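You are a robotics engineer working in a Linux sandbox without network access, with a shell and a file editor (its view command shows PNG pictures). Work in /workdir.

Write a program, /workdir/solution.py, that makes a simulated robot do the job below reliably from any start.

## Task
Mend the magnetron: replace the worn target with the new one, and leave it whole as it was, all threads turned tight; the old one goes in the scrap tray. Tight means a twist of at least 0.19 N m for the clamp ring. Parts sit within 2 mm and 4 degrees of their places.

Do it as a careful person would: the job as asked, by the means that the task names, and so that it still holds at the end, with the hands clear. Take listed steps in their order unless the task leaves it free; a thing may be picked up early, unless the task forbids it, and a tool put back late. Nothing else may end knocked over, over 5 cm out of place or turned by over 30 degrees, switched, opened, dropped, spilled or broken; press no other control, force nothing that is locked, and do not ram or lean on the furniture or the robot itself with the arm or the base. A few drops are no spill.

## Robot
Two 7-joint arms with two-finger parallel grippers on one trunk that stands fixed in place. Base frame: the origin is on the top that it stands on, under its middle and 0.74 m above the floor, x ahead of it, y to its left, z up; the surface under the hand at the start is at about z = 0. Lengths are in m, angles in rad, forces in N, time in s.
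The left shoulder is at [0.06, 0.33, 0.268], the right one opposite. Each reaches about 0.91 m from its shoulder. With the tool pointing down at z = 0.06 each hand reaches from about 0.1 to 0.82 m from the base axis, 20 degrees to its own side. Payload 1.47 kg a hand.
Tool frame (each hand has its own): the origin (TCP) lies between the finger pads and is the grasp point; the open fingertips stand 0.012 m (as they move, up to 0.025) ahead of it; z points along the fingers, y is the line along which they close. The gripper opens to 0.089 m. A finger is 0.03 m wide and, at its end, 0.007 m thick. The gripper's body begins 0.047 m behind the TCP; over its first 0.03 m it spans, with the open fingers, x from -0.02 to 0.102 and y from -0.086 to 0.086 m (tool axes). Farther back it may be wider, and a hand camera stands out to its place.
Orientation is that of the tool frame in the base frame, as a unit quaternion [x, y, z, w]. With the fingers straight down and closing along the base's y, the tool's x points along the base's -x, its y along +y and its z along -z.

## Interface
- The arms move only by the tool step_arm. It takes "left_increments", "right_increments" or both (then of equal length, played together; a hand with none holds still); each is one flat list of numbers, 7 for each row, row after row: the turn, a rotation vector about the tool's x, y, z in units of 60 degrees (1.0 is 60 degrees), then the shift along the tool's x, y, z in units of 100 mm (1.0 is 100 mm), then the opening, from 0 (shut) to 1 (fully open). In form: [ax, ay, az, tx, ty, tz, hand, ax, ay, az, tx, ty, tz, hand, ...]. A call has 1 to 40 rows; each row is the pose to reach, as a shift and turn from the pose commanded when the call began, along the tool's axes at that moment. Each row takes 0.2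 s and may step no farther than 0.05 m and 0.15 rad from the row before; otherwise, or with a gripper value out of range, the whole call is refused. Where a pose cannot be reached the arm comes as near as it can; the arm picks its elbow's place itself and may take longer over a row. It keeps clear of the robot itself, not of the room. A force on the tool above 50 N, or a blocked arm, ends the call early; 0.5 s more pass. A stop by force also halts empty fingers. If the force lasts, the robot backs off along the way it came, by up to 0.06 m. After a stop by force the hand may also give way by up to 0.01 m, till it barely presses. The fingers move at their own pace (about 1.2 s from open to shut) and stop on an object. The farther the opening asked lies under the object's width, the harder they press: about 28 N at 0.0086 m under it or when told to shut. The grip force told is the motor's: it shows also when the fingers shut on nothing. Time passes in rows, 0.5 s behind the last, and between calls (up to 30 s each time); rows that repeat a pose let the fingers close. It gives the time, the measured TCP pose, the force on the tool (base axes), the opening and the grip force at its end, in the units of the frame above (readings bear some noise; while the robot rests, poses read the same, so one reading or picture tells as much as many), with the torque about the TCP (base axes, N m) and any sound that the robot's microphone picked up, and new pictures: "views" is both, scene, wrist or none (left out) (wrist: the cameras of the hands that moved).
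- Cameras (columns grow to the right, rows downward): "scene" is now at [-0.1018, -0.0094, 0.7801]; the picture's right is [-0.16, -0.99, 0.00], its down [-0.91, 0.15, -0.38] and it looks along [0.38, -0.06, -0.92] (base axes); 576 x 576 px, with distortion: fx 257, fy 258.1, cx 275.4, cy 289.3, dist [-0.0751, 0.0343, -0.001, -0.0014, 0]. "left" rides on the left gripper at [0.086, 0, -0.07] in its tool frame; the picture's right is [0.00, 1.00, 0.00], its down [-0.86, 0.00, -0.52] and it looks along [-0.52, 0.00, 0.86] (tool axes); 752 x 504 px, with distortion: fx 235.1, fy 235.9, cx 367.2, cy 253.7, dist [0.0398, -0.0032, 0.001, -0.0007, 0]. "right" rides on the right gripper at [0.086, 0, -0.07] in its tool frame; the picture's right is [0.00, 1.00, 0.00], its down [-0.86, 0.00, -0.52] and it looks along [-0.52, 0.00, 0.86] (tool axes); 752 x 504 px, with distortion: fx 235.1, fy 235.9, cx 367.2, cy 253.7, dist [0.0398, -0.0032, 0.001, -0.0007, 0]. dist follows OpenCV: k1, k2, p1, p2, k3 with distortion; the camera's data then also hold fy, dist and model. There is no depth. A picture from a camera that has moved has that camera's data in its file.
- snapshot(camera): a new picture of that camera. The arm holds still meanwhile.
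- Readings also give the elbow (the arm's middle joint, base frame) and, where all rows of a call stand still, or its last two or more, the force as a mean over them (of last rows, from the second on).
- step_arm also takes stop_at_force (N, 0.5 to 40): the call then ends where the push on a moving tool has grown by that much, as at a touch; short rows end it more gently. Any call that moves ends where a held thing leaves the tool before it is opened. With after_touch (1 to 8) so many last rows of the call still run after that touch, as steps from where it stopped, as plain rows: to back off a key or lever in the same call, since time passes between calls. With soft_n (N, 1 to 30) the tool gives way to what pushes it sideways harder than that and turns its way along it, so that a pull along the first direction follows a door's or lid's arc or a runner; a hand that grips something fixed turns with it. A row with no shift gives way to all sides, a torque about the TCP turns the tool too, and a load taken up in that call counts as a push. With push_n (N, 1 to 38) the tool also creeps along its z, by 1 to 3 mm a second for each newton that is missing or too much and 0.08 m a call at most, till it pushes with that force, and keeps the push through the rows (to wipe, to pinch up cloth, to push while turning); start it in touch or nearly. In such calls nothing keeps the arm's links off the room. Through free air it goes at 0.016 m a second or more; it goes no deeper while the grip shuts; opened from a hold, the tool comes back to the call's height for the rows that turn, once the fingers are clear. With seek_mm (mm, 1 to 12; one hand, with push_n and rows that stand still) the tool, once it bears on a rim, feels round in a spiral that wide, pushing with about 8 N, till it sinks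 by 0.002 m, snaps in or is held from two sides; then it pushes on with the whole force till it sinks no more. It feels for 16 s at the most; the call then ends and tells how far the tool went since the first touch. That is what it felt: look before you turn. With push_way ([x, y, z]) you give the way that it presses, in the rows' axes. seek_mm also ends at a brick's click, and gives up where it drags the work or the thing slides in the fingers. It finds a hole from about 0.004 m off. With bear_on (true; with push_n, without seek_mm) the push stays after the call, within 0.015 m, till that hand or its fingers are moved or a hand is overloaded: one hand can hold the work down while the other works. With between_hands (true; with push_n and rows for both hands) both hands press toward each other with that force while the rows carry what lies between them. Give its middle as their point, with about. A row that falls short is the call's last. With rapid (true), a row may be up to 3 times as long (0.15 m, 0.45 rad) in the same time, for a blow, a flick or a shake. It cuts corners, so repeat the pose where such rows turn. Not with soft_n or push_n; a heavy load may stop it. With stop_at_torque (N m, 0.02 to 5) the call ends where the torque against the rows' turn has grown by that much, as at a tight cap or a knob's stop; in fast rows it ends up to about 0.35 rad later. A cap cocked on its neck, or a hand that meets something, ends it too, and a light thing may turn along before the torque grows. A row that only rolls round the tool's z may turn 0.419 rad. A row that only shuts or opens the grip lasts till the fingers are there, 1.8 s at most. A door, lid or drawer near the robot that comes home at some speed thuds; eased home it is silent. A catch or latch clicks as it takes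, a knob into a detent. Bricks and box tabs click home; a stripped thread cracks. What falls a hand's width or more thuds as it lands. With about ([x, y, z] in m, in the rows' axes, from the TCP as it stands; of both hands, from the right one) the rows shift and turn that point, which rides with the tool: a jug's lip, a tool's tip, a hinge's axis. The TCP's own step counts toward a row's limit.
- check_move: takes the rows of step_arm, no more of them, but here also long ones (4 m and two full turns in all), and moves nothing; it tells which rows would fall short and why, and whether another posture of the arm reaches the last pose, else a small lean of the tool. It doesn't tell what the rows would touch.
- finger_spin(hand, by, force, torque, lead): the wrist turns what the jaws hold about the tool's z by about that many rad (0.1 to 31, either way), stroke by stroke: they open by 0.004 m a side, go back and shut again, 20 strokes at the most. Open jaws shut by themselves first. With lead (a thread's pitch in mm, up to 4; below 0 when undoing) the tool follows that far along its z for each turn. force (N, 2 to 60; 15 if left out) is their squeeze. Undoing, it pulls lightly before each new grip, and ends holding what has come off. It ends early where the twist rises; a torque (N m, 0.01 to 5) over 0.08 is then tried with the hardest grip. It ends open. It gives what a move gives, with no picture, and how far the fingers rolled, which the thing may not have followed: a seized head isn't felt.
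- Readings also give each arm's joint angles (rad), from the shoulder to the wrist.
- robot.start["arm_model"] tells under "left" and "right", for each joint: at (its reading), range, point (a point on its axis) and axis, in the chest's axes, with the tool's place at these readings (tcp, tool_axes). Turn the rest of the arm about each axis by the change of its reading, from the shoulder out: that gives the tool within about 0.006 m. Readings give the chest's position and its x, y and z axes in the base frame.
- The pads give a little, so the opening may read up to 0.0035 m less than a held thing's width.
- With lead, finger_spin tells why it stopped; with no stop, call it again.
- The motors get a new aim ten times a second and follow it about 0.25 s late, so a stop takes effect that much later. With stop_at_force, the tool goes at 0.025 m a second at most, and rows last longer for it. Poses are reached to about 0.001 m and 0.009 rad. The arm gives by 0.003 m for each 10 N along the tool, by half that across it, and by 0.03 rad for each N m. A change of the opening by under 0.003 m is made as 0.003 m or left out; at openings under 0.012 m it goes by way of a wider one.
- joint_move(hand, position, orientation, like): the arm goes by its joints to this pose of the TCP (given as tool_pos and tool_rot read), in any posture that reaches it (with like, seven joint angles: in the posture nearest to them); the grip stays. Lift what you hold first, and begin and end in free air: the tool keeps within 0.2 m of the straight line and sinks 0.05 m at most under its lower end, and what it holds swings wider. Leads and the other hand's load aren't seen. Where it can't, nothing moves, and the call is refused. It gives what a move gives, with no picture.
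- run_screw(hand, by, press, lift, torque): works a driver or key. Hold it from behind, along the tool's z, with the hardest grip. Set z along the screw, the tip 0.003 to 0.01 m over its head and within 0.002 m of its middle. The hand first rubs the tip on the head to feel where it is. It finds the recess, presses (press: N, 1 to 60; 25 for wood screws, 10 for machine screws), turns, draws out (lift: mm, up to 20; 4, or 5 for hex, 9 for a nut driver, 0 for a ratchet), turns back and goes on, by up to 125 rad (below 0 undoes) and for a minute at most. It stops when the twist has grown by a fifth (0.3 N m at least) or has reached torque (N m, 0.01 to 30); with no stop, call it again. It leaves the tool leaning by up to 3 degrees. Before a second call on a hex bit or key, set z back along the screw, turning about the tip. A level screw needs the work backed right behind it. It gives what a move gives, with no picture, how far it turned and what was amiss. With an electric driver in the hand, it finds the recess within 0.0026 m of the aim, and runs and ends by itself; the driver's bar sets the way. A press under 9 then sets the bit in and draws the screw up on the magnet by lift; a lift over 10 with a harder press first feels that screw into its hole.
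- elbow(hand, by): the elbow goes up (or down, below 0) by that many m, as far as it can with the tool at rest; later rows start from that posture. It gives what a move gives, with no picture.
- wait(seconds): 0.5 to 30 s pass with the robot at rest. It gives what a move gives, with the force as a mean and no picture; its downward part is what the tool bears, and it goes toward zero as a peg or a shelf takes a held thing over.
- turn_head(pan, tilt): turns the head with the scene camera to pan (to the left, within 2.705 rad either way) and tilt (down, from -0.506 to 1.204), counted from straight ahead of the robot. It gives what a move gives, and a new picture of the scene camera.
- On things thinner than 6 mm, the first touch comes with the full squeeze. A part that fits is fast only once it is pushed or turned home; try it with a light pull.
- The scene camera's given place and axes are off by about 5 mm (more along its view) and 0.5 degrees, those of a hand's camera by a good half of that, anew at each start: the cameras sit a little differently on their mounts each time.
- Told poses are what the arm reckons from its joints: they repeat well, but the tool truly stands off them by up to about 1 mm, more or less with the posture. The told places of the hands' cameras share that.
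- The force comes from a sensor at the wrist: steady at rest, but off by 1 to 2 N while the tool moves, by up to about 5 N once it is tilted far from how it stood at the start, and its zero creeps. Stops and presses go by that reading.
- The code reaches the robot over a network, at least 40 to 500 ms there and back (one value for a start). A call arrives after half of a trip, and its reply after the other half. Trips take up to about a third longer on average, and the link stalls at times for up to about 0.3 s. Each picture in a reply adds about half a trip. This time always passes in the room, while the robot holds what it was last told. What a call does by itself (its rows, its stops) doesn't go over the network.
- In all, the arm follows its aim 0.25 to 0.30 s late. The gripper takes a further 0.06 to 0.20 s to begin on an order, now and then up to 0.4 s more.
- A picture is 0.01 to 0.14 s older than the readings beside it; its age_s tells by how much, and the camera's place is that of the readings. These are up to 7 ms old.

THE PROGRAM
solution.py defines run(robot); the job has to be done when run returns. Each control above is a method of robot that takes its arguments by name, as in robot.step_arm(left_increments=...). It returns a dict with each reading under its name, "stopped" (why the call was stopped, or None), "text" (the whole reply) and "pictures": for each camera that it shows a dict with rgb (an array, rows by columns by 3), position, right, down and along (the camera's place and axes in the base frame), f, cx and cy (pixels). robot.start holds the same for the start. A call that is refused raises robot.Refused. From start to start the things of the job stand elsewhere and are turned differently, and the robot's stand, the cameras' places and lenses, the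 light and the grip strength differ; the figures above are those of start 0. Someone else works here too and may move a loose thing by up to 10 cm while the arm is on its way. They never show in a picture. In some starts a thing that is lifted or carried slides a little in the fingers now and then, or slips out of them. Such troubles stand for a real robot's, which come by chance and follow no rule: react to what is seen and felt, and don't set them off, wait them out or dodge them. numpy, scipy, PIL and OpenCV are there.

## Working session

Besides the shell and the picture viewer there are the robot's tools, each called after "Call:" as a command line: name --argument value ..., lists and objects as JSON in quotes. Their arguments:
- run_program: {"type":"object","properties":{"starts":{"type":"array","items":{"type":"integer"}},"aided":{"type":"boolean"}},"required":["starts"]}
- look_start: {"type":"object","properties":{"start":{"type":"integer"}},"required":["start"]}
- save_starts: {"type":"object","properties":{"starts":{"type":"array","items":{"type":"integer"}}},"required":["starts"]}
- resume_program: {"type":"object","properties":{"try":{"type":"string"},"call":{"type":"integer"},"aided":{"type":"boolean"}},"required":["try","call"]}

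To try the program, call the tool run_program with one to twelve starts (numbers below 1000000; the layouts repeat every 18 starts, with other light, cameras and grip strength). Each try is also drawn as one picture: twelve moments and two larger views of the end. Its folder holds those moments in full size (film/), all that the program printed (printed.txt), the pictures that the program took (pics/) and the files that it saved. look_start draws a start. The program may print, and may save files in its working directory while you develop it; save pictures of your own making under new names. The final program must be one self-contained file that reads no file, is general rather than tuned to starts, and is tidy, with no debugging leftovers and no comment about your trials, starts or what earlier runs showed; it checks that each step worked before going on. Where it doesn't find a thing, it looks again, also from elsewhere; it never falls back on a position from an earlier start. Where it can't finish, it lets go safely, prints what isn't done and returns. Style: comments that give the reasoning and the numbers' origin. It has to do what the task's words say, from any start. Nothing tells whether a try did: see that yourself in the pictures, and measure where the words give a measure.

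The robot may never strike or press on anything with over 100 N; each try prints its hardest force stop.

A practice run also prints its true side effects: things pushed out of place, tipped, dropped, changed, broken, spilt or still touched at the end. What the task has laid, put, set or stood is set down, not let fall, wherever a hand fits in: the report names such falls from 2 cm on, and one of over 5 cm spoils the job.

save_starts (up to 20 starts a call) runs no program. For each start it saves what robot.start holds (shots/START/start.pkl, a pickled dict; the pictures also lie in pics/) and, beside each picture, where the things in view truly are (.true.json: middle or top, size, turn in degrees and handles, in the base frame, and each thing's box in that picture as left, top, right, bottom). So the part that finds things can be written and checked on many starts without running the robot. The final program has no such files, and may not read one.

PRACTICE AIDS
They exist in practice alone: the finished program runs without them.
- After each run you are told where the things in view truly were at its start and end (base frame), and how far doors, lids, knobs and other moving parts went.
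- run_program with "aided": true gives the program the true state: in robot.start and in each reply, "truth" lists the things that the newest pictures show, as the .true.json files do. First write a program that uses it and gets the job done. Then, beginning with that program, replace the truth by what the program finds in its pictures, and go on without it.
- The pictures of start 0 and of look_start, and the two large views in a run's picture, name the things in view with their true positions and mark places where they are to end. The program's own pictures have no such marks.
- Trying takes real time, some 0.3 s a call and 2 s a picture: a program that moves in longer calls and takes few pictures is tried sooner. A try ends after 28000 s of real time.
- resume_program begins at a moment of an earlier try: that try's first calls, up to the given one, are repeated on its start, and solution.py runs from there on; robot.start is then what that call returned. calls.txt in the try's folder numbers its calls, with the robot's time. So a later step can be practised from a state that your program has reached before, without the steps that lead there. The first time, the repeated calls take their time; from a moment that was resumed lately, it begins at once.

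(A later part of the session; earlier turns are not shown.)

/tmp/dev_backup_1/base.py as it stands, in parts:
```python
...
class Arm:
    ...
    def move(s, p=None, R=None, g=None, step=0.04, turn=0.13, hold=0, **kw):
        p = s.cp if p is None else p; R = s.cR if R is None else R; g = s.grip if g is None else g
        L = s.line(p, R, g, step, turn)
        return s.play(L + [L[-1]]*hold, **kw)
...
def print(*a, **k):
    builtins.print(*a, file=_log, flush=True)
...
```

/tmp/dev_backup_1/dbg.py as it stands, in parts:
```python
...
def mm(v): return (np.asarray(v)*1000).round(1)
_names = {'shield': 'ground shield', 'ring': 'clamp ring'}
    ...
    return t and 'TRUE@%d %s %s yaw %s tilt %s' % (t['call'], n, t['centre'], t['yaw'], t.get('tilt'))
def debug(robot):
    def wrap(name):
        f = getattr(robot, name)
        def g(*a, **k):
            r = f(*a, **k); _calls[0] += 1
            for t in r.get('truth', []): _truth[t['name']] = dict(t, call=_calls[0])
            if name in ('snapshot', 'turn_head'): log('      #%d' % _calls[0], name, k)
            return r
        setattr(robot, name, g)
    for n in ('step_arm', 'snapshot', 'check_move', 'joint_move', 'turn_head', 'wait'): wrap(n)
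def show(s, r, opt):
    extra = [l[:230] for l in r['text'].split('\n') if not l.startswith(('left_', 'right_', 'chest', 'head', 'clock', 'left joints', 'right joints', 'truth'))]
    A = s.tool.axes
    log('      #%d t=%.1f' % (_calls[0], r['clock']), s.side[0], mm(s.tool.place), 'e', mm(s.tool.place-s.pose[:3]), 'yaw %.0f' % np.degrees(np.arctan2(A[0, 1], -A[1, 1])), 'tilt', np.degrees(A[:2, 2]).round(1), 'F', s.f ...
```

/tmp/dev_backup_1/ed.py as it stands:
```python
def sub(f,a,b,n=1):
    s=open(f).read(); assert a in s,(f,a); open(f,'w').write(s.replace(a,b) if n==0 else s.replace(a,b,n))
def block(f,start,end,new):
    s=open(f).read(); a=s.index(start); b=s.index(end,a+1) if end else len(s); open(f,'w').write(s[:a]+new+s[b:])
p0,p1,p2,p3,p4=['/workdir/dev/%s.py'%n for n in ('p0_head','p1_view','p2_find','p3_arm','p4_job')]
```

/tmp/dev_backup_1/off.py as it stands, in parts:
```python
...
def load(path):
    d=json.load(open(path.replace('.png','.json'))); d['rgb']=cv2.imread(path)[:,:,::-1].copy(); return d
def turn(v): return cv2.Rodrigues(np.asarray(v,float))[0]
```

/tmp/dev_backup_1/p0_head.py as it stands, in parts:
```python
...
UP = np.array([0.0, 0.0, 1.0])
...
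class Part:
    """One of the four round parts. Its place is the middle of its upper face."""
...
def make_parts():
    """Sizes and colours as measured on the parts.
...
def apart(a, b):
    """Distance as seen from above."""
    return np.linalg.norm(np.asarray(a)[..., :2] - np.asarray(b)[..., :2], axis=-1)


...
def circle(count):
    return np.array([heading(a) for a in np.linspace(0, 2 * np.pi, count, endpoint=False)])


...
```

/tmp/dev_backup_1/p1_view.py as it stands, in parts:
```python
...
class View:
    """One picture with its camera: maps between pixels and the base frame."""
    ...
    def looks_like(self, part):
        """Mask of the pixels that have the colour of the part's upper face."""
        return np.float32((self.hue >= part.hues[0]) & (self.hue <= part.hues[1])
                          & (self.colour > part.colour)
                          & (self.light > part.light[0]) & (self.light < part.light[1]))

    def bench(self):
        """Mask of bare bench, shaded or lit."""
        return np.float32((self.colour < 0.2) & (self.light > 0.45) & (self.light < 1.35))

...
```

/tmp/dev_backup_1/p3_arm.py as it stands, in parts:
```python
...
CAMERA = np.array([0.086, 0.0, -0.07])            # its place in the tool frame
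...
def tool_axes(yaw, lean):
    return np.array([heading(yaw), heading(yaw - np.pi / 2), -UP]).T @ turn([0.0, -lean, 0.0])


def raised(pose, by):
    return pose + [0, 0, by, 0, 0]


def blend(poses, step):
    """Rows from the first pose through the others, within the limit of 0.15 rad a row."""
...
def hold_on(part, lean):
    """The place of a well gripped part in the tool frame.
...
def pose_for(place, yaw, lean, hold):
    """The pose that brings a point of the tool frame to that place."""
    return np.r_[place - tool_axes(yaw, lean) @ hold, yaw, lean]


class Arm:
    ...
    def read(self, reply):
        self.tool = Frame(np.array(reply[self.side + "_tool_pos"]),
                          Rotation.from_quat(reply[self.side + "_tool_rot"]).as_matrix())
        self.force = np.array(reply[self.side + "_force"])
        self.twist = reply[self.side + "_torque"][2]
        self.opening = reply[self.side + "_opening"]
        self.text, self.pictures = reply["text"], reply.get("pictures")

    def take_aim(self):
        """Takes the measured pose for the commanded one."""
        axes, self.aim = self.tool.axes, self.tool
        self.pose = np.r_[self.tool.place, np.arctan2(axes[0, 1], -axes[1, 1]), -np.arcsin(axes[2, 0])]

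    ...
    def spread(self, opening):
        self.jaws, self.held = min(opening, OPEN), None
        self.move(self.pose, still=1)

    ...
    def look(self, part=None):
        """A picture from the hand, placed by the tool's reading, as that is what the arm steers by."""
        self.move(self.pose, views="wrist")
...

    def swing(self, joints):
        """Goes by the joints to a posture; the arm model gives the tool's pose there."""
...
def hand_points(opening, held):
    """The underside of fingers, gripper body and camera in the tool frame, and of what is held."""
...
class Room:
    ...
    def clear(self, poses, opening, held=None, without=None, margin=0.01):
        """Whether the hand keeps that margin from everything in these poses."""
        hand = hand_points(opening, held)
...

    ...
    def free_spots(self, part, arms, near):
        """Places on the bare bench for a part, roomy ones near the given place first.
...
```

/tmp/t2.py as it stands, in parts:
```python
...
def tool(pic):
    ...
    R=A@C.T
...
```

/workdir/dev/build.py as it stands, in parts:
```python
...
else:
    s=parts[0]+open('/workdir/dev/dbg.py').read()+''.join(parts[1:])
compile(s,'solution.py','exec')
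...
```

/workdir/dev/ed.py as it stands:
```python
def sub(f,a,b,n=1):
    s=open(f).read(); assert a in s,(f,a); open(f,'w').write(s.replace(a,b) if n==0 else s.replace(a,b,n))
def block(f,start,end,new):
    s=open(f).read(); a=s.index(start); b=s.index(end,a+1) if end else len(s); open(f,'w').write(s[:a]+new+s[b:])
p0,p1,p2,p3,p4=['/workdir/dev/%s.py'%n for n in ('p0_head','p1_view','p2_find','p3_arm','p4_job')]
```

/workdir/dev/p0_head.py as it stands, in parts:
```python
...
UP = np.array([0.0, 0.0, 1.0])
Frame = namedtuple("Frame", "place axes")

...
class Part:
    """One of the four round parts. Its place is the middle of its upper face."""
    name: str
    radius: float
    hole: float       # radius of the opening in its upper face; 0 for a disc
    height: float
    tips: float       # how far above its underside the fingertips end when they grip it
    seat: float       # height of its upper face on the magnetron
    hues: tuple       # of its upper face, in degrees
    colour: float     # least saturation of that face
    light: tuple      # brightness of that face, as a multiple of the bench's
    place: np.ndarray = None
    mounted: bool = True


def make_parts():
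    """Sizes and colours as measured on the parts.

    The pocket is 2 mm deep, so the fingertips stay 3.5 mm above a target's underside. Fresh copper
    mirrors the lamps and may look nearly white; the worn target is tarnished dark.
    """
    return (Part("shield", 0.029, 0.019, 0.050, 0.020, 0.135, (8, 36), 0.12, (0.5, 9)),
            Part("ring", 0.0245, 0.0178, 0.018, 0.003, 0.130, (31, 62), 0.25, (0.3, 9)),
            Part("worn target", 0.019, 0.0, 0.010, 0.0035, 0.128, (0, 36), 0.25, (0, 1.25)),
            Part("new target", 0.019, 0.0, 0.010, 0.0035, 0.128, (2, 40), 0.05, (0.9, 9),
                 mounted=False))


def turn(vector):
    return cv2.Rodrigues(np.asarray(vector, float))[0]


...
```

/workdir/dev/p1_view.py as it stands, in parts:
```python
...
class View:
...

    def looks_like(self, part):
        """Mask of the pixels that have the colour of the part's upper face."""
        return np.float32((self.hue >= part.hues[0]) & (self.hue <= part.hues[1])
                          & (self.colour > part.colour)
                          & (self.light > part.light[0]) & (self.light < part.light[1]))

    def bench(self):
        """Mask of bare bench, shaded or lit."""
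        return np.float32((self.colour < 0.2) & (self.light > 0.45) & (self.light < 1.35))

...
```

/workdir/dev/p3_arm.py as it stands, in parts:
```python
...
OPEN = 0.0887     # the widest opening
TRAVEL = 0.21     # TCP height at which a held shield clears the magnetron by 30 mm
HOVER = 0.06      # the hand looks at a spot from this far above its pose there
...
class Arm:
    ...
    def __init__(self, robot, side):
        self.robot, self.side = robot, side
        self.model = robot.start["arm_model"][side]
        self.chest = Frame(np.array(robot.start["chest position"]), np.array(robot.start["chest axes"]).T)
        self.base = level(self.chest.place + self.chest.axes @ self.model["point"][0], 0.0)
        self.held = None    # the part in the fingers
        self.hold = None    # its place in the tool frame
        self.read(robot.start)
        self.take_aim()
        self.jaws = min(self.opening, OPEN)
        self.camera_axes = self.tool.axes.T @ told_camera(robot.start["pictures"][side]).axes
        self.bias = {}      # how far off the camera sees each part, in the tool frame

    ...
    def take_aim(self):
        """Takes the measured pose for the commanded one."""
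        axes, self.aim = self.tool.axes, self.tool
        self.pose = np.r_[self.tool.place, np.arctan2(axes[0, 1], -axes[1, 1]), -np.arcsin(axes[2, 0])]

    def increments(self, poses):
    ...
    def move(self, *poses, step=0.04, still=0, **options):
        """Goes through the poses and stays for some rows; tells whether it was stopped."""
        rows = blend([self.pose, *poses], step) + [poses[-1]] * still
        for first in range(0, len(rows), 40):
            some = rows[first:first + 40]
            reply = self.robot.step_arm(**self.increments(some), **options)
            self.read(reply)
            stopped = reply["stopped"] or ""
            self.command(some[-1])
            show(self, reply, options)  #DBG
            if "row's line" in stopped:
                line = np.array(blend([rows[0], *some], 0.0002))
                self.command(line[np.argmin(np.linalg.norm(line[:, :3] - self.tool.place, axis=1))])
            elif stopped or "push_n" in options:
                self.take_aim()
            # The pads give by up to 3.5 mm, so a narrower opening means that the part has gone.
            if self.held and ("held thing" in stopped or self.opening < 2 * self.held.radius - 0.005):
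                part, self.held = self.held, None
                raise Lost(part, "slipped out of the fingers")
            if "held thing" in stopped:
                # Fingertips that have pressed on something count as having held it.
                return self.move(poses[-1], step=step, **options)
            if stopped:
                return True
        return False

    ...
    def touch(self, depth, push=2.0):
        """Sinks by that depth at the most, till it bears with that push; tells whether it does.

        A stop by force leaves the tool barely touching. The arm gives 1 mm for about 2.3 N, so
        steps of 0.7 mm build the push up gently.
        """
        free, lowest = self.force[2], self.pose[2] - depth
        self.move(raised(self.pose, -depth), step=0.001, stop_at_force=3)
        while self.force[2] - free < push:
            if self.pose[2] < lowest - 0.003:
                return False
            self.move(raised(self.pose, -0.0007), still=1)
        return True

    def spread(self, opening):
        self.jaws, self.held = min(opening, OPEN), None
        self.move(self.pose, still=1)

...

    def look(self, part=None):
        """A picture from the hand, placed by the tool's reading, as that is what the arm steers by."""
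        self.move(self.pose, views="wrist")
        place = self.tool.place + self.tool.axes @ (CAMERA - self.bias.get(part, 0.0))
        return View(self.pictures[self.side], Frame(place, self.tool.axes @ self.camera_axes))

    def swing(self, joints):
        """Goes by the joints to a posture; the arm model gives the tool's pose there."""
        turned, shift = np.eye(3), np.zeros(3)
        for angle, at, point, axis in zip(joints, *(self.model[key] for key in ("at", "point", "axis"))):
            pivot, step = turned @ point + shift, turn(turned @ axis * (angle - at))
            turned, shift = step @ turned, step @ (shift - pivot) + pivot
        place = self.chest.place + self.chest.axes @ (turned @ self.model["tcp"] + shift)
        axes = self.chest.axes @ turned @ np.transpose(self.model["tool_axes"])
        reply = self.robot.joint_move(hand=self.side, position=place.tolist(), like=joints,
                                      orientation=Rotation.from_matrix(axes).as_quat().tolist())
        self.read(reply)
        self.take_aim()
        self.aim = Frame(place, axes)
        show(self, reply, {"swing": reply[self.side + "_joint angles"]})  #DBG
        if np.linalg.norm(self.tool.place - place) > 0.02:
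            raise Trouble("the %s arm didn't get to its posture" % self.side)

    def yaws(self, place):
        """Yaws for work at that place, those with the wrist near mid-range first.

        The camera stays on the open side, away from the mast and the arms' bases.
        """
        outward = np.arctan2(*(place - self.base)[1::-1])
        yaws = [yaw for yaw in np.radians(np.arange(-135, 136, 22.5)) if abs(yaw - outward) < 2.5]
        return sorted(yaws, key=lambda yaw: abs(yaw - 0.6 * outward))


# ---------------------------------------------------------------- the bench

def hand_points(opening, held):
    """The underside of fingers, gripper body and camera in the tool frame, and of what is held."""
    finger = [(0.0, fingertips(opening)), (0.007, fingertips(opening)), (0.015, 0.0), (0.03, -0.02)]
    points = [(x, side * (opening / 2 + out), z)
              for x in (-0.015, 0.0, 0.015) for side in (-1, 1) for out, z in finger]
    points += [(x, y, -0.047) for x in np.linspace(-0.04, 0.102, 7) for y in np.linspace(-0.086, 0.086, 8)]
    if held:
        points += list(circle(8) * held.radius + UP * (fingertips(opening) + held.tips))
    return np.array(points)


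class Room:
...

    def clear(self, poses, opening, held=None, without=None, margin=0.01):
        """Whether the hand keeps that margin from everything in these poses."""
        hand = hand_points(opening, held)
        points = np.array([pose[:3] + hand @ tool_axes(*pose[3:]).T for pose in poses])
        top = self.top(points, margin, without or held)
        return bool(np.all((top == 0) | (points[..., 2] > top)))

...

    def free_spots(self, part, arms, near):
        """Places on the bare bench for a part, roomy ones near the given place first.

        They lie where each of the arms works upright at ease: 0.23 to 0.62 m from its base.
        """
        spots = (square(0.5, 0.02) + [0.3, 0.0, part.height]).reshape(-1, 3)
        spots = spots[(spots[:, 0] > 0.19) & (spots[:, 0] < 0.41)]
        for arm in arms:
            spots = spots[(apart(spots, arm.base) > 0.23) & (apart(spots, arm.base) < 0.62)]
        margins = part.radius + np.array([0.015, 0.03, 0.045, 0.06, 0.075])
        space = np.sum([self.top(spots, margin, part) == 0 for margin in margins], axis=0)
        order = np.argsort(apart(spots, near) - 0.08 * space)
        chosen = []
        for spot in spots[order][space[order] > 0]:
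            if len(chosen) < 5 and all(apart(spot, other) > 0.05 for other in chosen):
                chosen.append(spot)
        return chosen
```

View /tmp/a.png

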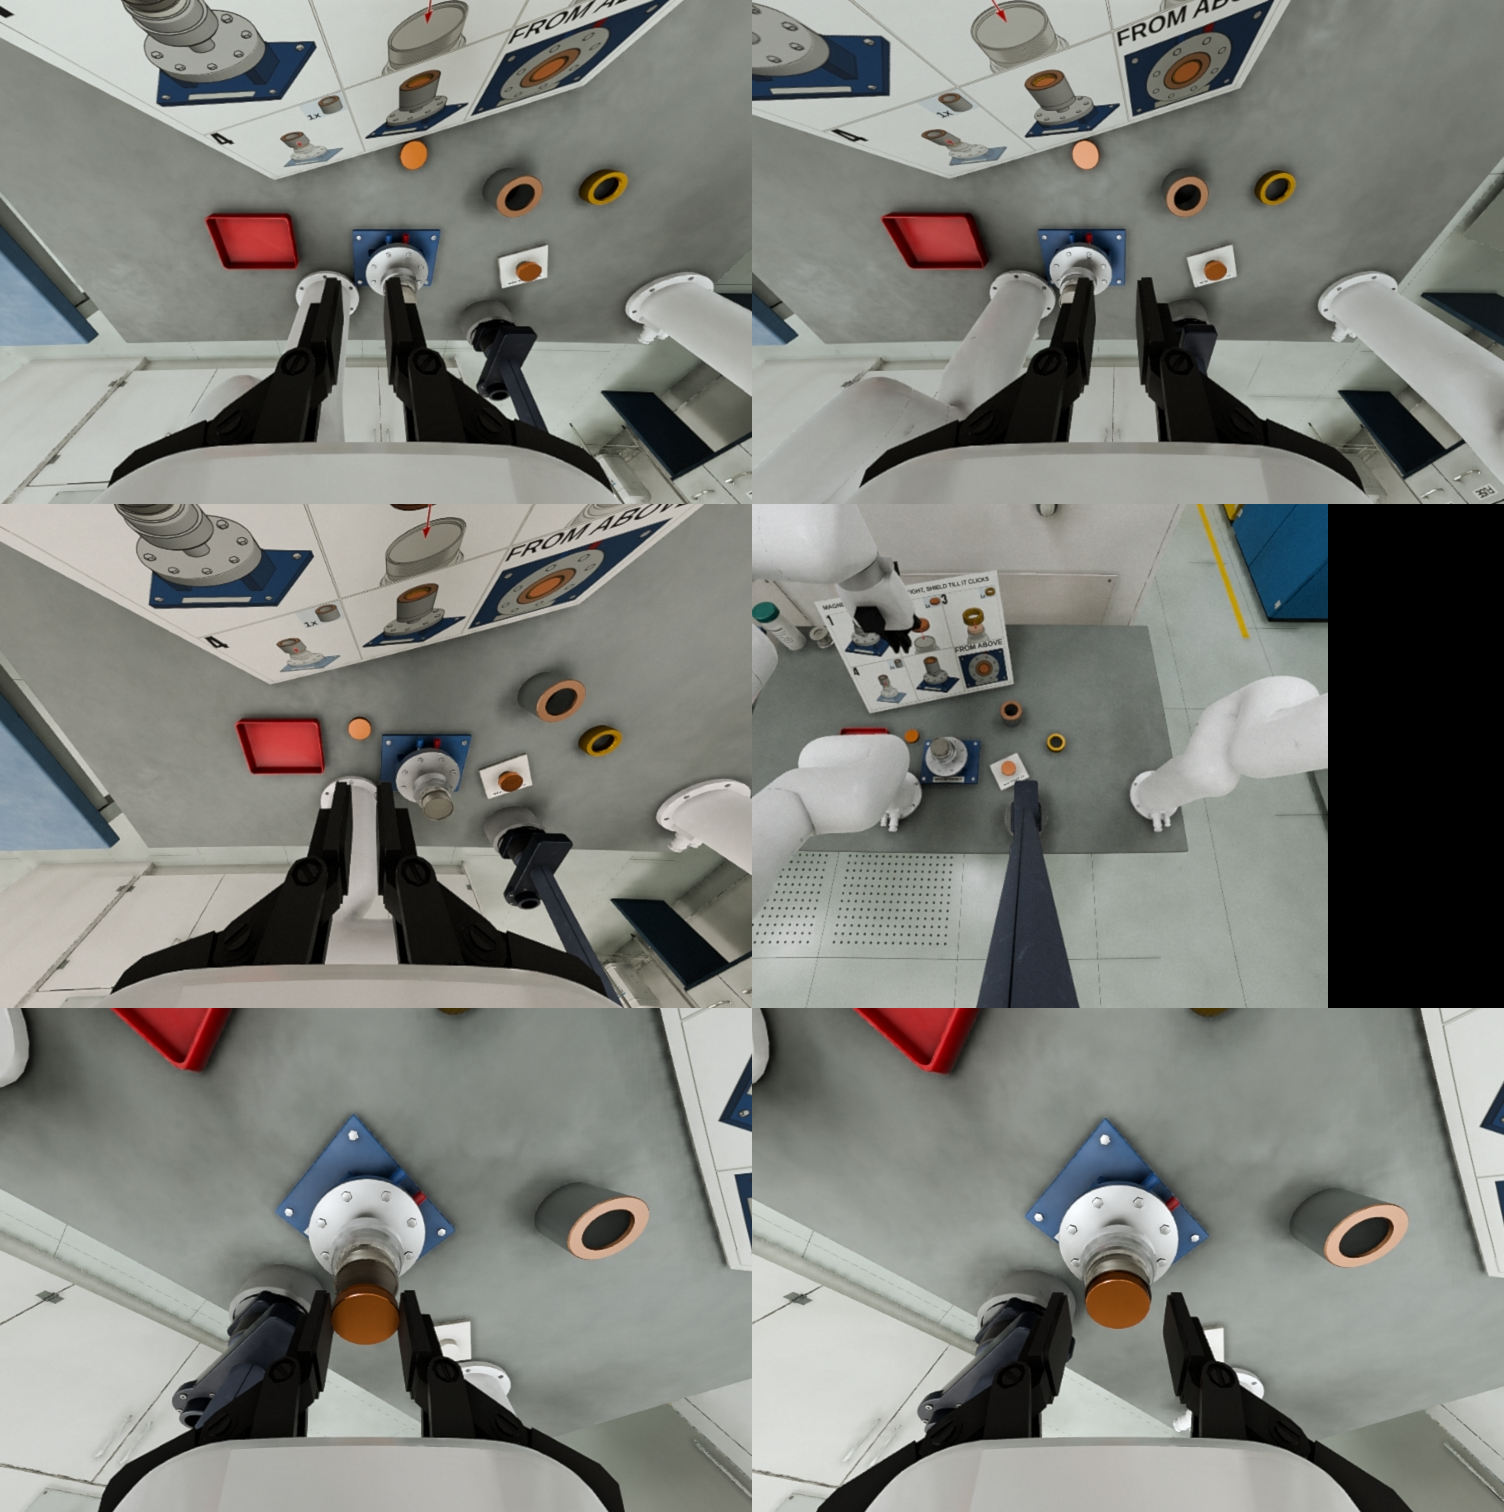

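```bash
cd /workdir && sed -n '/== fit_new_target/,$p' runs/016_start2/log.txt | cut -c1-260 | head -22; echo; sed -n '/== fit_new_target/,$p' runs/016_start8/log.txt | cut -c1-220 | head -32; python3 - <<'E'
import pickle,numpy as np
s=pickle.load(open('/workdir/shots/0/start.pkl','rb'))
m=s['arm_model']['left']
for k in m: print(k, np.round(m[k],3).tolist())
E
cat dev/kin0.py | head -40
```

```text
== fit_new_target
      #151 t=336.4 l [359.7 329.9 420.3] e [-0.2  0.   0.3] yaw 0 tilt [-0.1 -0. ] F [-0.4  0.   0.2] Tz 0.01 op 0.0514 0.0 
      #152 t=338.9 l [233.7 673.2 383.8] e [0. 0. 0.] yaw 63 tilt [0.1 0.2] F [-0.2  0.2 -0.3] Tz 0.02 op 0.0514 0.0 {'swing': [-1.126, -0.3, 0.019, 1.902, 0.005, 1.538, -0.007]}
      #153 t=341.0 l [-248.6  768.5  330.7] e [0. 0. 0.] yaw 125 tilt [ 0.1 -0.1] F [-0.4  0.2  0.1] Tz 0.02 op 0.0514 0.0 {'swing': [-2.128, 0.204, -0.066, 1.494, 0.014, 1.445, -0.01]}
      #154 t=343.9 r [ 233.7 -673.1  384.9] e [0. 0. 0.] yaw -63 tilt [0.1 0.1] F [ 0.   0.1 -0.3] Tz 0.01 op 0.0888 0.1 {'swing': [-1.134, -0.298, 0.024, 1.897, 0.01, 1.543, -0.009]}
      #155 t=346.2 r [ 365.4 -329.5  438.4] e [0. 0. 0.] yaw 0 tilt [ 0.2 -0.5] F [ 0.  -0.1 -0.3] Tz 0.01 op 0.0888 0.1 {'swing': [-0.003, -0.503, 0.007, 1.902, -0.003, 1.74, 0.0]}
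!! TROUBLE Trouble('neither arm reaches the new target') ['TRUE@155 ground shield [0.321, -0.12, 0.025] yaw -135.0 tilt 0', 'TRUE@155 clamp ring [0.341, 0.04, 0.009] yaw -101.0 tilt 0', 'TRUE@155 worn target [0.186, 0.04, 0.009] yaw -135.0 tilt 0', 'TRUE@155 n
      #156 t=347.4 r [ 364.6 -329.8  438.2] e [-0.8 -0.3 -0.2] yaw 0 tilt [0.2 0.1] F [ 0.  -0.1 -0.3] Tz 0.01 op 0.0888 0.1 
      #157 t=348.4 r [ 364.6 -329.9  438.2] e [-0.8 -0.4 -0.2] yaw 0 tilt [0.2 0.1] F [ 0.   0.  -0.3] Tz 0.01 op 0.0888 0.1 
== fit_new_target
      #158 t=350.3 r [ 360.  -329.9  420.1] e [0.1 0.2 0.1] yaw 0 tilt [0.2 0.1] F [0.1 0.  0. ] Tz 0.0 op 0.0888 0.1 
      #159 t=353.3 r [ 234.6 -673.   383.9] e [0. 0. 0.] yaw -63 tilt [ 0.3 -0. ] F [ 0.  -0.2 -0.2] Tz 0.02 op 0.0888 0.1 {'swing': [-1.126, -0.3, 0.019, 1.901, 0.009, 1.539, -0.003]}
      #160 t=356.3 r [-244.8 -769.7  330.6] e [0. 0. 0.] yaw -125 tilt [ 0.  -0.3] F [-0.1 -0.1 -0.1] Tz 0.0 op 0.0888 0.0 {'swing': [-2.126, 0.195, -0.061, 1.506, 0.016, 1.436, -0.01]}
      #161 t=359.2 l [233.6 673.4 383.4] e [0. 0. 0.] yaw 63 tilt [ 0.1 -0.1] F [-0.2  0.   0.1] Tz 0.02 op 0.0514 0.2 {'swing': [-1.129, -0.298, 0.021, 1.901, 0.007, 1.539, -0.01]}
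      #162 t=362.3 l [366.1 330.6 438.4] e [0. 0. 0.] yaw 0 tilt [0.2 0.1] F [-0.3  0.1  0.2] Tz 0.02 op 0.0514 0.1 {'swing': [0.0, -0.503, 0.0, 1.902, -0.002, 1.738, 0.002]}
      #163 t=363.3 l [360.  330.6 420.1] e [0.1 0.7 0.1] yaw 0 tilt [0.3 0.2] F [-0.4  0.   0.3] Tz 0.03 op 0.0514 0.1 
      #164 t=366.4 l [235.4 672.2 384. ] e [0. 0. 0.] yaw 63 tilt [0.1 0.1] F [-0.2  0.2  0. ] Tz 0.04 op 0.0514 0.0 {'swing': [-1.121, -0.3, 0.017, 1.901, 0.007, 1.539, -0.003]}
      #165 t=368.5 l [-247.2  768.1  330.4] e [0. 0. 0.] yaw 125 tilt [0.2 0.2] F [-0.2  0.   0. ] Tz 0.04 op 0.0514 0.1 {'swing': [-2.121, 0.199, -0.073, 1.503, 0.021, 1.44, -0.016]}
      #166 t=370.7 r [ 236.3 -672.4  384.5] e [0. 0. 0.] yaw -63 tilt [ 0.  -0.2] F [ 0.   0.  -0.4] Tz 0.0 op 0.0888 0.0 {'swing': [-1.136, -0.3, 0.033, 1.901, 0.009, 1.538, -0.002]}
      #167 t=373.7 r [ 366.7 -330.5  438. ] e [0. 0. 0.] yaw -0 tilt [ 0.1 -0. ] F [ 0.2 -0.1 -0.2] Tz 0.01 op 0.0888 0.0 {'swing': [-0.005, -0.499, 0.002, 1.901, 0.0, 1.738, -0.002]}
!! TROUBLE Trouble('neither arm reaches the new target') ['TRUE@167 ground shield [0.321, -0.12, 0.025] yaw -135.0 tilt 0', 'TRUE@167 clamp ring [0.341, 0.04, 0.009] yaw -101.0 tilt 0', 'TRUE@167 worn target [0.186, 0.04, 0.009] yaw -135.0 tilt 0', 'TRUE@167 n
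      #168 t=375.0 r [ 366.7 -330.6  438.2] e [ 0.  -0.1  0.2] yaw -0 tilt [ 0.2 -0. ] F [ 0.1 -0.1 -0.1] Tz 0.01 op 0.0888 0.0 

== fit_new_target
      #150 t=310.1 l [360.6 329.6 420.2] e [ 0.8 -0.3  0.2] yaw 0 tilt [-0.2 -0. ] F [-0.2 -0.6 -0.1] Tz -0.01 op 0.0517 0.0 
      #151 t=313.8 l [233.3 672.4 384.6] e [0. 0. 0.] yaw 63 tilt [0. 0.] F [ 0.  -0.5  0.3] Tz 0.0 op 0.0517 0.1 {'swing': [-1.136, -0.3, 0.028, 1.899, 0.009, 1.543, -0.009]}
      #152 t=316.7 l [-245.5  769.7  330.7] e [0. 0. 0.] yaw 125 tilt [0. 0.] F [-0.1 -0.8 -0.1] Tz -0.01 op 0.0517 0.0 {'swing': [-2.112, 0.201, -0.077, 1.499, 0.016, 1.442, -0.007]}
      #153 t=319.6 r [ 234.1 -672.8  384.7] e [0. 0. 0.] yaw -63 tilt [ 0.1 -0.1] F [0.3 0.3 0.3] Tz -0.01 op 0.0887 0.1 {'swing': [-1.136, -0.3, 0.028, 1.899, 0.009, 1.541, -0.01]}
      #154 t=321.8 r [ 365.2 -330.   437.9] e [0. 0. 0.] yaw -0 tilt [ 0.1 -0.3] F [0.4 0.5 0.5] Tz 0.0 op 0.0887 0.0 {'swing': [0.0, -0.503, 0.002, 1.904, -0.003, 1.74, 0.002]}
      check [ 0.238 -0.434  0.047 -0.393  0.   ] every row is in reach
      check [ 0.32  -0.22   0.029  1.571  0.   ] every row is in reach
      check [ 0.238 -0.434  0.047 -0.393  0.   ] every row is in reach
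      #158 t=325.2 r [ 237.6 -434.9  106.7] e [-0.2 -0.5  0.2] yaw -23 tilt [-0.1  0.2] F [0.2 0.5 0.6] Tz 0.0 op 0.0887 0.0 
      #159 t=326.4 r [ 237.3 -434.6  106.8] e [-0.5 -0.2  0.3] yaw -23 tilt [-0.1  0.1] F [0.2 0.4 0.5] Tz 0.0 op 0.0581 0.0 
      #160 t=327.3 r [ 237.4 -434.6  106.8] e [-0.4 -0.2  0.3] yaw -23 tilt [-0.1  0.1] F [0.1 0.4 0.5] Tz 0.0 op 0.0581 0.1 {'views': 'wrist'}
   measure new target score 0.62 [ 234.4 -429.5   19. ] (array([ 234.2, -430.2,   18.7]), array([ 0.8, -0.2]), np.float64(0.88)) TRUE@160 new target [0.236, -0.433, 0.023] yaw -70.0 tilt 0
      #161 t=330.6 r [ 234.  -430.2   51.8] e [-0.2 -0.   0.1] yaw -22 tilt [-0.1  0.1] F [0.1 0.4 0.3] Tz 0.0 op 0.0581 0.0 {'stop_at_force': 6}
      #162 t=331.5 r [ 234.2 -430.5   52.1] e [ 0.  -0.3  0.4] yaw -23 tilt [0.  0.1] F [0.2 0.2 0.3] Tz 0.0 op 0.0581 0.1 {'views': 'wrist'}
   measure new target score 0.89 [ 235.  -431.1   21.7] (array([ 234.8, -429.8,   20.2]), array([0.6, 2.7]), np.float64(0.74)) TRUE@162 new target [0.236, -0.433, 0.023] yaw -70.0 tilt 0
      #163 t=332.7 r [ 234.3 -430.5   53.2] e [-0.5 -0.7 -0. ] yaw -22 tilt [0.  0.1] F [0.4 0.3 0.3] Tz 0.0 op 0.0581 0.1 
      #164 t=335.1 r [ 235.5 -429.2   38.7] e [ 0.7  0.6 -0. ] yaw -22 tilt [0.  0.1] F [0.1 0.3 0.3] Tz 0.0 op 0.0581 0.0 {'stop_at_force': 5}
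      #165 t=337.0 r [ 235.  -429.6   38.9] e [0.2 0.2 0.2] yaw -23 tilt [-0.  -0.2] F [0.4 0.7 0.9] Tz 0.0 op 0.0377 28.1 
      #166 t=338.6 r [ 234.9 -429.    99.1] e [0.1 0.8 0.4] yaw -23 tilt [-0.  -0.2] F [ 0.3 -0.1 -0.1] Tz 0.0 op 0.0377 28.5 
      check [ 0.32  -0.22   0.029  1.571  0.   ] every row is in reach
      #168 t=342.8 r [ 320.  -219.5   88.1] e [ 0.   0.5 -0.4] yaw 90 tilt [0.2 0. ] F [ 0.  -0.1 -0.6] Tz 0.0 op 0.0377 27.9 
      #169 t=345.3 r [ 320. -220.   43.] e [ 0.   0.  -0.5] yaw 90 tilt [0.2 0. ] F [ 0.2  0.4 -0.5] Tz 0.0 op 0.0371 28.3 {'stop_at_force': 4}
      #170 t=350.2 r [ 319.6 -219.9   24.5] e [-0.4  0.1  6. ] yaw 90 tilt [0.2 0. ] F [0.  0.5 0.9] Tz -0.01 op 0.0371 27.9 {'stop_at_force': 3} stopped in row 21 (right hand): the force on the tool changed by as much a
      #171 t=351.8 r [ 319.5 -219.9   24.5] e [-0.5  0.1  0. ] yaw 90 tilt [0.2 0. ] F [-0.1  0.2  0.8] Tz 0.0 op 0.0524 0.1 
      #172 t=353.5 r [ 319.8 -219.9   88.5] e [-0.2  0.1  0. ] yaw 90 tilt [ 0.2 -0. ] F [0.3 0.  0.2] Tz -0.01 op 0.0524 0.1 
      #173 t=354.4 r [ 319.8 -219.9   88.6] e [-0.2  0.1  0.1] yaw 90 tilt [ 0.2 -0. ] F [0.2 0.  0.3] Tz 0.0 op 0.0524 0.0 {'views': 'wrist'}
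   measure new target score 0.71 [ 316.8 -220.8    1. ] (array([ 317.9, -219.7,    1.8]), array([-0.3,  2.4]), np.float64(0.83)) TRUE@173 new target [0.32, -0.218, 0.005] yaw 45.0 tilt 0
      #174 t=358.3 r [ 361.  -329.6  420.1] e [1.  0.5 0.1] yaw 0 tilt [ 0.  -0.1] F [0.2 0.3 0.5] Tz 0.0 op 0.0524 0.1 
      #175 t=360.9 r [ 234.8 -672.2  384. ] e [0. 0. 0.] yaw -63 tilt [-0.   0.2] F [-0.1  0.3  0.5] Tz 0.0 op 0.0524 0.1 {'swing': [-1.124, -0.297, 0.019, 1.897, 0.007, 1.545, -0.005]}
      #176 t=363.0 r [-247.1 -768.7  330.2] e [0. 0. 0.] yaw -125 tilt [0.2 0.1] F [0.  0.4 0.4] Tz 0.0 op 0.0524 0.1 {'swing': [-2.121, 0.204, -0.07, 1.496, 0.016, 1.445, -0.012]}
      #177 t=365.9 l [233.  673.8 383.9] e [0. 0. 0.] yaw 63 tilt [0.1 0.1] F [ 0.  -0.6  0. ] Tz 0.0 op 0.0517 0.1 {'swing': [-1.131, -0.298, 0.019, 1.899, 0.007, 1.539, -0.01]}
at [0.687, -0.239, 0.147, 1.778, 0.037, 1.598, -2.315]
range [[-3.054, 3.054], [-2.025, 2.059], [-3.054, 3.054], [-0.052, 3.159], [-3.054, 3.054], [-1.658, 3.107], [-3.054, 3.054]]
point [[0.06, 0.33, 0.0], [0.06, 0.33, 0.0], [0.006, 0.374, 0.285], [0.041, 0.336, 0.297], [0.268, 0.083, 0.384], [0.268, 0.083, 0.384], [0.319, 0.027, 0.288]]
axis [[0.0, 0.0, -1.0], [0.634, 0.773, 0.0], [0.183, -0.15, -0.972], [0.737, 0.674, 0.035], [-0.674, 0.738, -0.029], [0.739, 0.674, -0.002], [0.0, 0.003, 1.0]]
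class Kin:
    def __init__(s, start, side):
        m = start['arm_model'][side]
        s.at = np.array(m['at']); s.lim = np.array(m['range'])
        C = np.array(start['chest axes'], float).T; c = np.array(start['chest position'], float)
        s.pt = np.array(m['point']) @ C.T + c
        s.ax = np.array(m['axis']) @ C.T; s.ax /= np.linalg.norm(s.ax, axis=1)[:, None]
        s.tcp = C @ np.array(m['tcp']) + c
        s.R = Rot.from_matrix(C @ np.array(m['tool_axes']).T).as_matrix()
    def fk(s, q):
        R, t = np.eye(3), np.zeros(3); P, A = [], []
        for i in range(7):
            p, a = R @ s.pt[i] + t, R @ s.ax[i]
            P.append(p); A.append(a)
            Q = cv2.Rodrigues(a*(q[i]-s.at[i]))[0]
            R, t = Q @ R, Q @ (t-p) + p
        return R @ s.tcp + t, R @ s.R, np.array(P), np.array(A)
    def ik(s, p, R, q0, pull=None, n=100):
        q = np.array(q0, float)
        for it in range(n):
            p1, R1, P, A = s.fk(q)
            e = np.r_[p-p1, 0.3*cv2.Rodrigues(R @ R1.T)[0].ravel()]
            J = np.vstack([np.cross(A, p1-P).T, 0.3*A.T])
            Ji = J.T @ np.linalg.inv(J @ J.T + 1e-4*np.eye(6))
            dq = Ji @ e
            if pull is not None and it < n-15: dq += 0.3*(np.eye(7)-Ji @ J) @ (-pull*q)
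            elif np.linalg.norm(e) < 1e-5: break
            q = np.clip(q + dq*min(1, 0.3/np.abs(dq).max()), s.lim[:, 0], s.lim[:, 1])
        return q, np.linalg.norm(e)Traceback (most recent call last):
  File "<stdin>", line 4, in <module>
    return _wrapfunc(a, 'round', decimals=decimals, out=out)
    return _wrapit(obj, method, *args, **kwds)
    result = getattr(arr, method)(*args, **kwds)
numpy._core._exceptions._UFuncOutputCastingError: Cannot cast ufunc 'multiply' output from dtype('float64') to dtype('bool') with casting rule 'same_kind'
```

```bash
cd /workdir && python3 - <<'E'
exec(open('/workdir/dev/ed.py').read())
# ---- parts and masks
block(p0,'    hues: tuple','    place: np.ndarray','''    hues: tuple       # of its upper face, in degrees
''')
block(p0,'def make_parts():','def turn(vector):','''def make_parts():
    """Sizes and colours as measured on the parts.

    The pocket is 2 mm deep, so the fingertips stay 3 mm above a target's underside.
    """
    return (Part("shield", 0.029, 0.019, 0.050, 0.020, 0.135, COPPER),
            Part("ring", 0.0245, 0.0178, 0.018, 0.003, 0.130, BRASS),
            Part("worn target", 0.019, 0.0, 0.010, 0.003, 0.128, COPPER),
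            Part("new target", 0.019, 0.0, 0.010, 0.003, 0.128, COPPER, mounted=False))


''')
sub(p0,'''Frame = namedtuple''','''COPPER, BRASS = (0, 39), (31, 62)   # hues in degrees
Frame = namedtuple''')
block(p1,'    def looks_like(self, part):','    def bench(self):','''    def looks_like(self, part):
        """Mask of the pixels in the colour of the part's face. It pales where it mirrors a lamp."""
        return np.float32((self.hue >= part.hues[0]) & (self.hue <= part.hues[1])
                          & (self.colour > np.interp(self.light, [0.7, 1.5], [0.22, 0.05])))

''')
# ---- arm
sub(p3,'TRAVEL = 0.21     # TCP height at which a held shield clears the magnetron by 30 mm','TRAVEL = 0.19     # TCP height at which a held shield clears the cathode by 20 mm')
sub(p3,'''        self.read(robot.start)
        self.take_aim()
''','''        self.pose = np.zeros(5)
        self.read(robot.start)
        self.take_aim()
''')
sub(p3,'''        self.bias = {}      # how far off the camera sees each part, in the tool frame''','''        self.bias = None    # how far off the camera sees things, in the tool frame''')
sub(p3,'''        self.pose = np.r_[self.tool.place, np.arctan2(axes[0, 1], -axes[1, 1]), -np.arcsin(axes[2, 0])]
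''','''        yaw = np.unwrap([self.pose[3], np.arctan2(axes[0, 1], -axes[1, 1])])[1]
        self.pose = np.r_[self.tool.place, yaw, -np.arcsin(axes[2, 0])]
''')
sub(p3,'''        for first in range(0, len(rows), 40):
            some = rows[first:first + 40]
''','''        while rows:
            # A call takes 40 rows, and a rotation vector tells less than half a turn.
            count = sum(abs(row[3] - self.pose[3]) < 3.0 for row in rows[:40])
            some, rows = rows[:count], rows[count:]
''')
sub(p3,'''            stopped = reply["stopped"] or ""
''','''            stopped = reply["stopped"] or ("short" if "out of reach" in self.text else "")
''')
sub(p3,'''                line = np.array(blend([rows[0], *some], 0.0002))
''','''                line = np.array(blend([before, *some], 0.0002))
''')
sub(p3,'''            some, rows = rows[:count], rows[count:]
''','''            before, some, rows = self.pose, rows[:count], rows[count:]
''')
block(p3,'''        free, lowest = self.force[2], self.pose[2] - depth''','    def spread(self','''        free, lowest = self.force[2], raised(self.pose, -depth)
        while self.pose[2] > lowest[2]:
            self.move(lowest, step=0.001, stop_at_force=3)
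            for _ in range(6):
                if self.force[2] - free > push:
                    return True
                self.move(raised(self.pose, -0.0007), still=1)
        return False

''')
block(p3,'    def look(self, part=None):','    def swing(','''    def look(self):
        """A picture from the hand, placed by the tool's reading, as that is what the arm steers by."""
        self.move(self.pose, views="wrist")
        place = self.tool.place + self.tool.axes @ (CAMERA if self.bias is None else CAMERA - self.bias)
        _last.update(picture=self.pictures[self.side], tool=self.tool, camera_axes=self.camera_axes, side=self.side)  #DBG
        return View(self.pictures[self.side], Frame(place, self.tool.axes @ self.camera_axes))

''')
sub(p3,'''        self.read(reply)
        self.take_aim()
        self.aim = Frame(place, axes)''','''        self.read(reply)
        self.pose = np.zeros(5)
        self.take_aim()
        self.aim = Frame(place, axes)''')
block(p3,'    def yaws(self, place):','# ---------------------------------------------------------------- the bench','''    def grips(self, part, place, lean):
        """Poses with the part at that place, those with the wrist near mid-range first.

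        The wrist, 0.22 m up the tool, keeps 0.15 to 0.75 m from the base and rolls by 3 rad either way.
        """
        outward = np.arctan2(*(place - self.base)[1::-1])
        yaws = [yaw for yaw in np.radians(np.arange(-270, 271, 15)) if abs(yaw - outward) < 2.8]
        poses = [pose_for(place, yaw, lean, hold_on(part, lean))
                 for yaw in sorted(yaws, key=lambda yaw: abs(yaw - 0.6 * outward))]
        return [pose for pose in poses
                if 0.15 < apart(pose[:3] - 0.22 * tool_axes(*pose[3:])[:, 2], self.base) < 0.75]


''')
sub(p3,'''    if held:
        points +=''','''    points += [*(0.05 * circle(8) - 0.12 * UP), *(0.05 * circle(8) - 0.2 * UP)]
    if held:
        points +=''')
sub(p3,'''    """The underside of fingers, gripper body and camera in the tool frame, and of what is held."""''','''    """The underside of fingers, body, camera and wrist in the tool frame, and of what is held."""''')
block(p3,'    def clear(self, poses','    def free_spots(','''    def lowest(self, poses, opening, held=None, without=None, margin=0.012):
        """For each pose, the least TCP height at which the hand keeps that margin from everything."""
        hand = hand_points(opening, held)
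        points = np.array([pose[:3] + hand @ tool_axes(*pose[3:]).T for pose in poses])
        top = self.top(points, margin, without or held)
        return np.array(poses)[:, 2] + np.where(top > 0, top - points[..., 2], -1.0).max(1)

    def way(self, start, goal, bow, opening, held):
        """Waypoints on the lowest arch over what stands between, so that nothing can fall far.

        Its middle bows out to x = bow, which takes it round the mast and the arms' bases.
        """
        middle = np.maximum((start + goal) / 2, [bow, *[-np.inf] * 4])
        half = blend([start, middle], 0.01)
        poses = np.array([start, *half, *blend([middle, goal], 0.01)])
        need = np.maximum(poses[:, 2], self.lowest(poses, opening, held))
        corners = [0]
        while corners[-1] < len(poses) - 1:
            slopes = (need[corners[-1] + 1:] - need[corners[-1]]) / np.arange(1, len(poses) - corners[-1])
            corners.append(corners[-1] + 1 + np.flatnonzero(slopes > slopes.max() - 1e-6)[-1])
        poses[:, 2] = np.interp(np.arange(len(poses)), corners, need[corners])
        # The arm rounds corners, so a rise at the start gets a row to end in.
        rise = [poses[0]] * 2 if poses[0, 2] > start[2] else []
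        return rise + list(poses[sorted({*corners[1:], len(half)})]) + [goal] * int(poses[-1, 2] > goal[2])

''')
sub('/workdir/dev/dbg.py','''def debug(robot):''','''_last = {}
def dump(part, near, fit, tag):
    import pickle, os
    t = _truth.get(_names.get(part.name, part.name))
    if _last and t:
        os.makedirs('dump', exist_ok=True)
        pickle.dump(dict(picture=_last['picture'], tool=tuple(_last['tool']), camera_axes=_last['camera_axes'], side=_last['side'], part=part.name, near=near, fit=fit and tuple(fit), truth=t, tag=tag, mounted=part.mounted), open('dump_%03d.pkl' % _calls[0], 'wb'))
def debug(robot):''')
sub('/workdir/dev/dbg.py','''        os.makedirs('dump', exist_ok=True)
''','')
sub('/workdir/dev/dbg.py','''    A = s.tool.axes
''','''    A = s.tool.axes
    t = s.held and _truth.get(_names.get(s.held.name, s.held.name))
    if t and t['call'] == _calls[0]: extra.insert(0, 'HELD %s %s tilt %s' % (s.held.name, mm(A.T @ (np.array(t['centre']) + UP * s.held.height / 2 - s.tool.place)), t['tilt']))
''')
E
sed -n 1,400p dev/p4_job.py | grep -n "def " 
```

```text
10:    def __init__(self, robot):
21:    def scene(self, pan=0.0):
24:    def survey(self):
50:    def find_tray(self, views, near, reach):
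57:    def mistaken(self, view, part, place):
66:    def find(self, part, views, heights):
81:    def search(self, part):
97:    def measure(self, part, view, near, reach, spread):
105:    def sight(self, part):
120:    def gauge(self):
132:    def use(self, arm):
143:    def withdraw(self):
146:    def go(self, goal):
153:    def width(self):
156:    def plan(self, part, place, lean):
168:    def pick(self, part, lean=0.0):
196:    def put(self, places, lean=0.0):
215:    def set_aside(self, arms=None, lean=0.0):
219:    def tray_spots(self):
224:    def shuttle(self, part, places):
229:                def within(place):
240:    def fetch(self, part):
242:        def spots(arm):
254:    def at_seat(self, part, yaw=None):
258:    def go_over(self, pose):
262:    def feel_shield(self):
273:    def find_stroke(self):
290:    def find_axis(self):
319:    def learn_bias(self, part):
328:    def reach_for(self, part, yaw=None):
341:    def lift_off(self, part):
348:    def take_off_shield(self):
357:    def take_off_ring(self):
384:    def scrap_worn_target(self):
```

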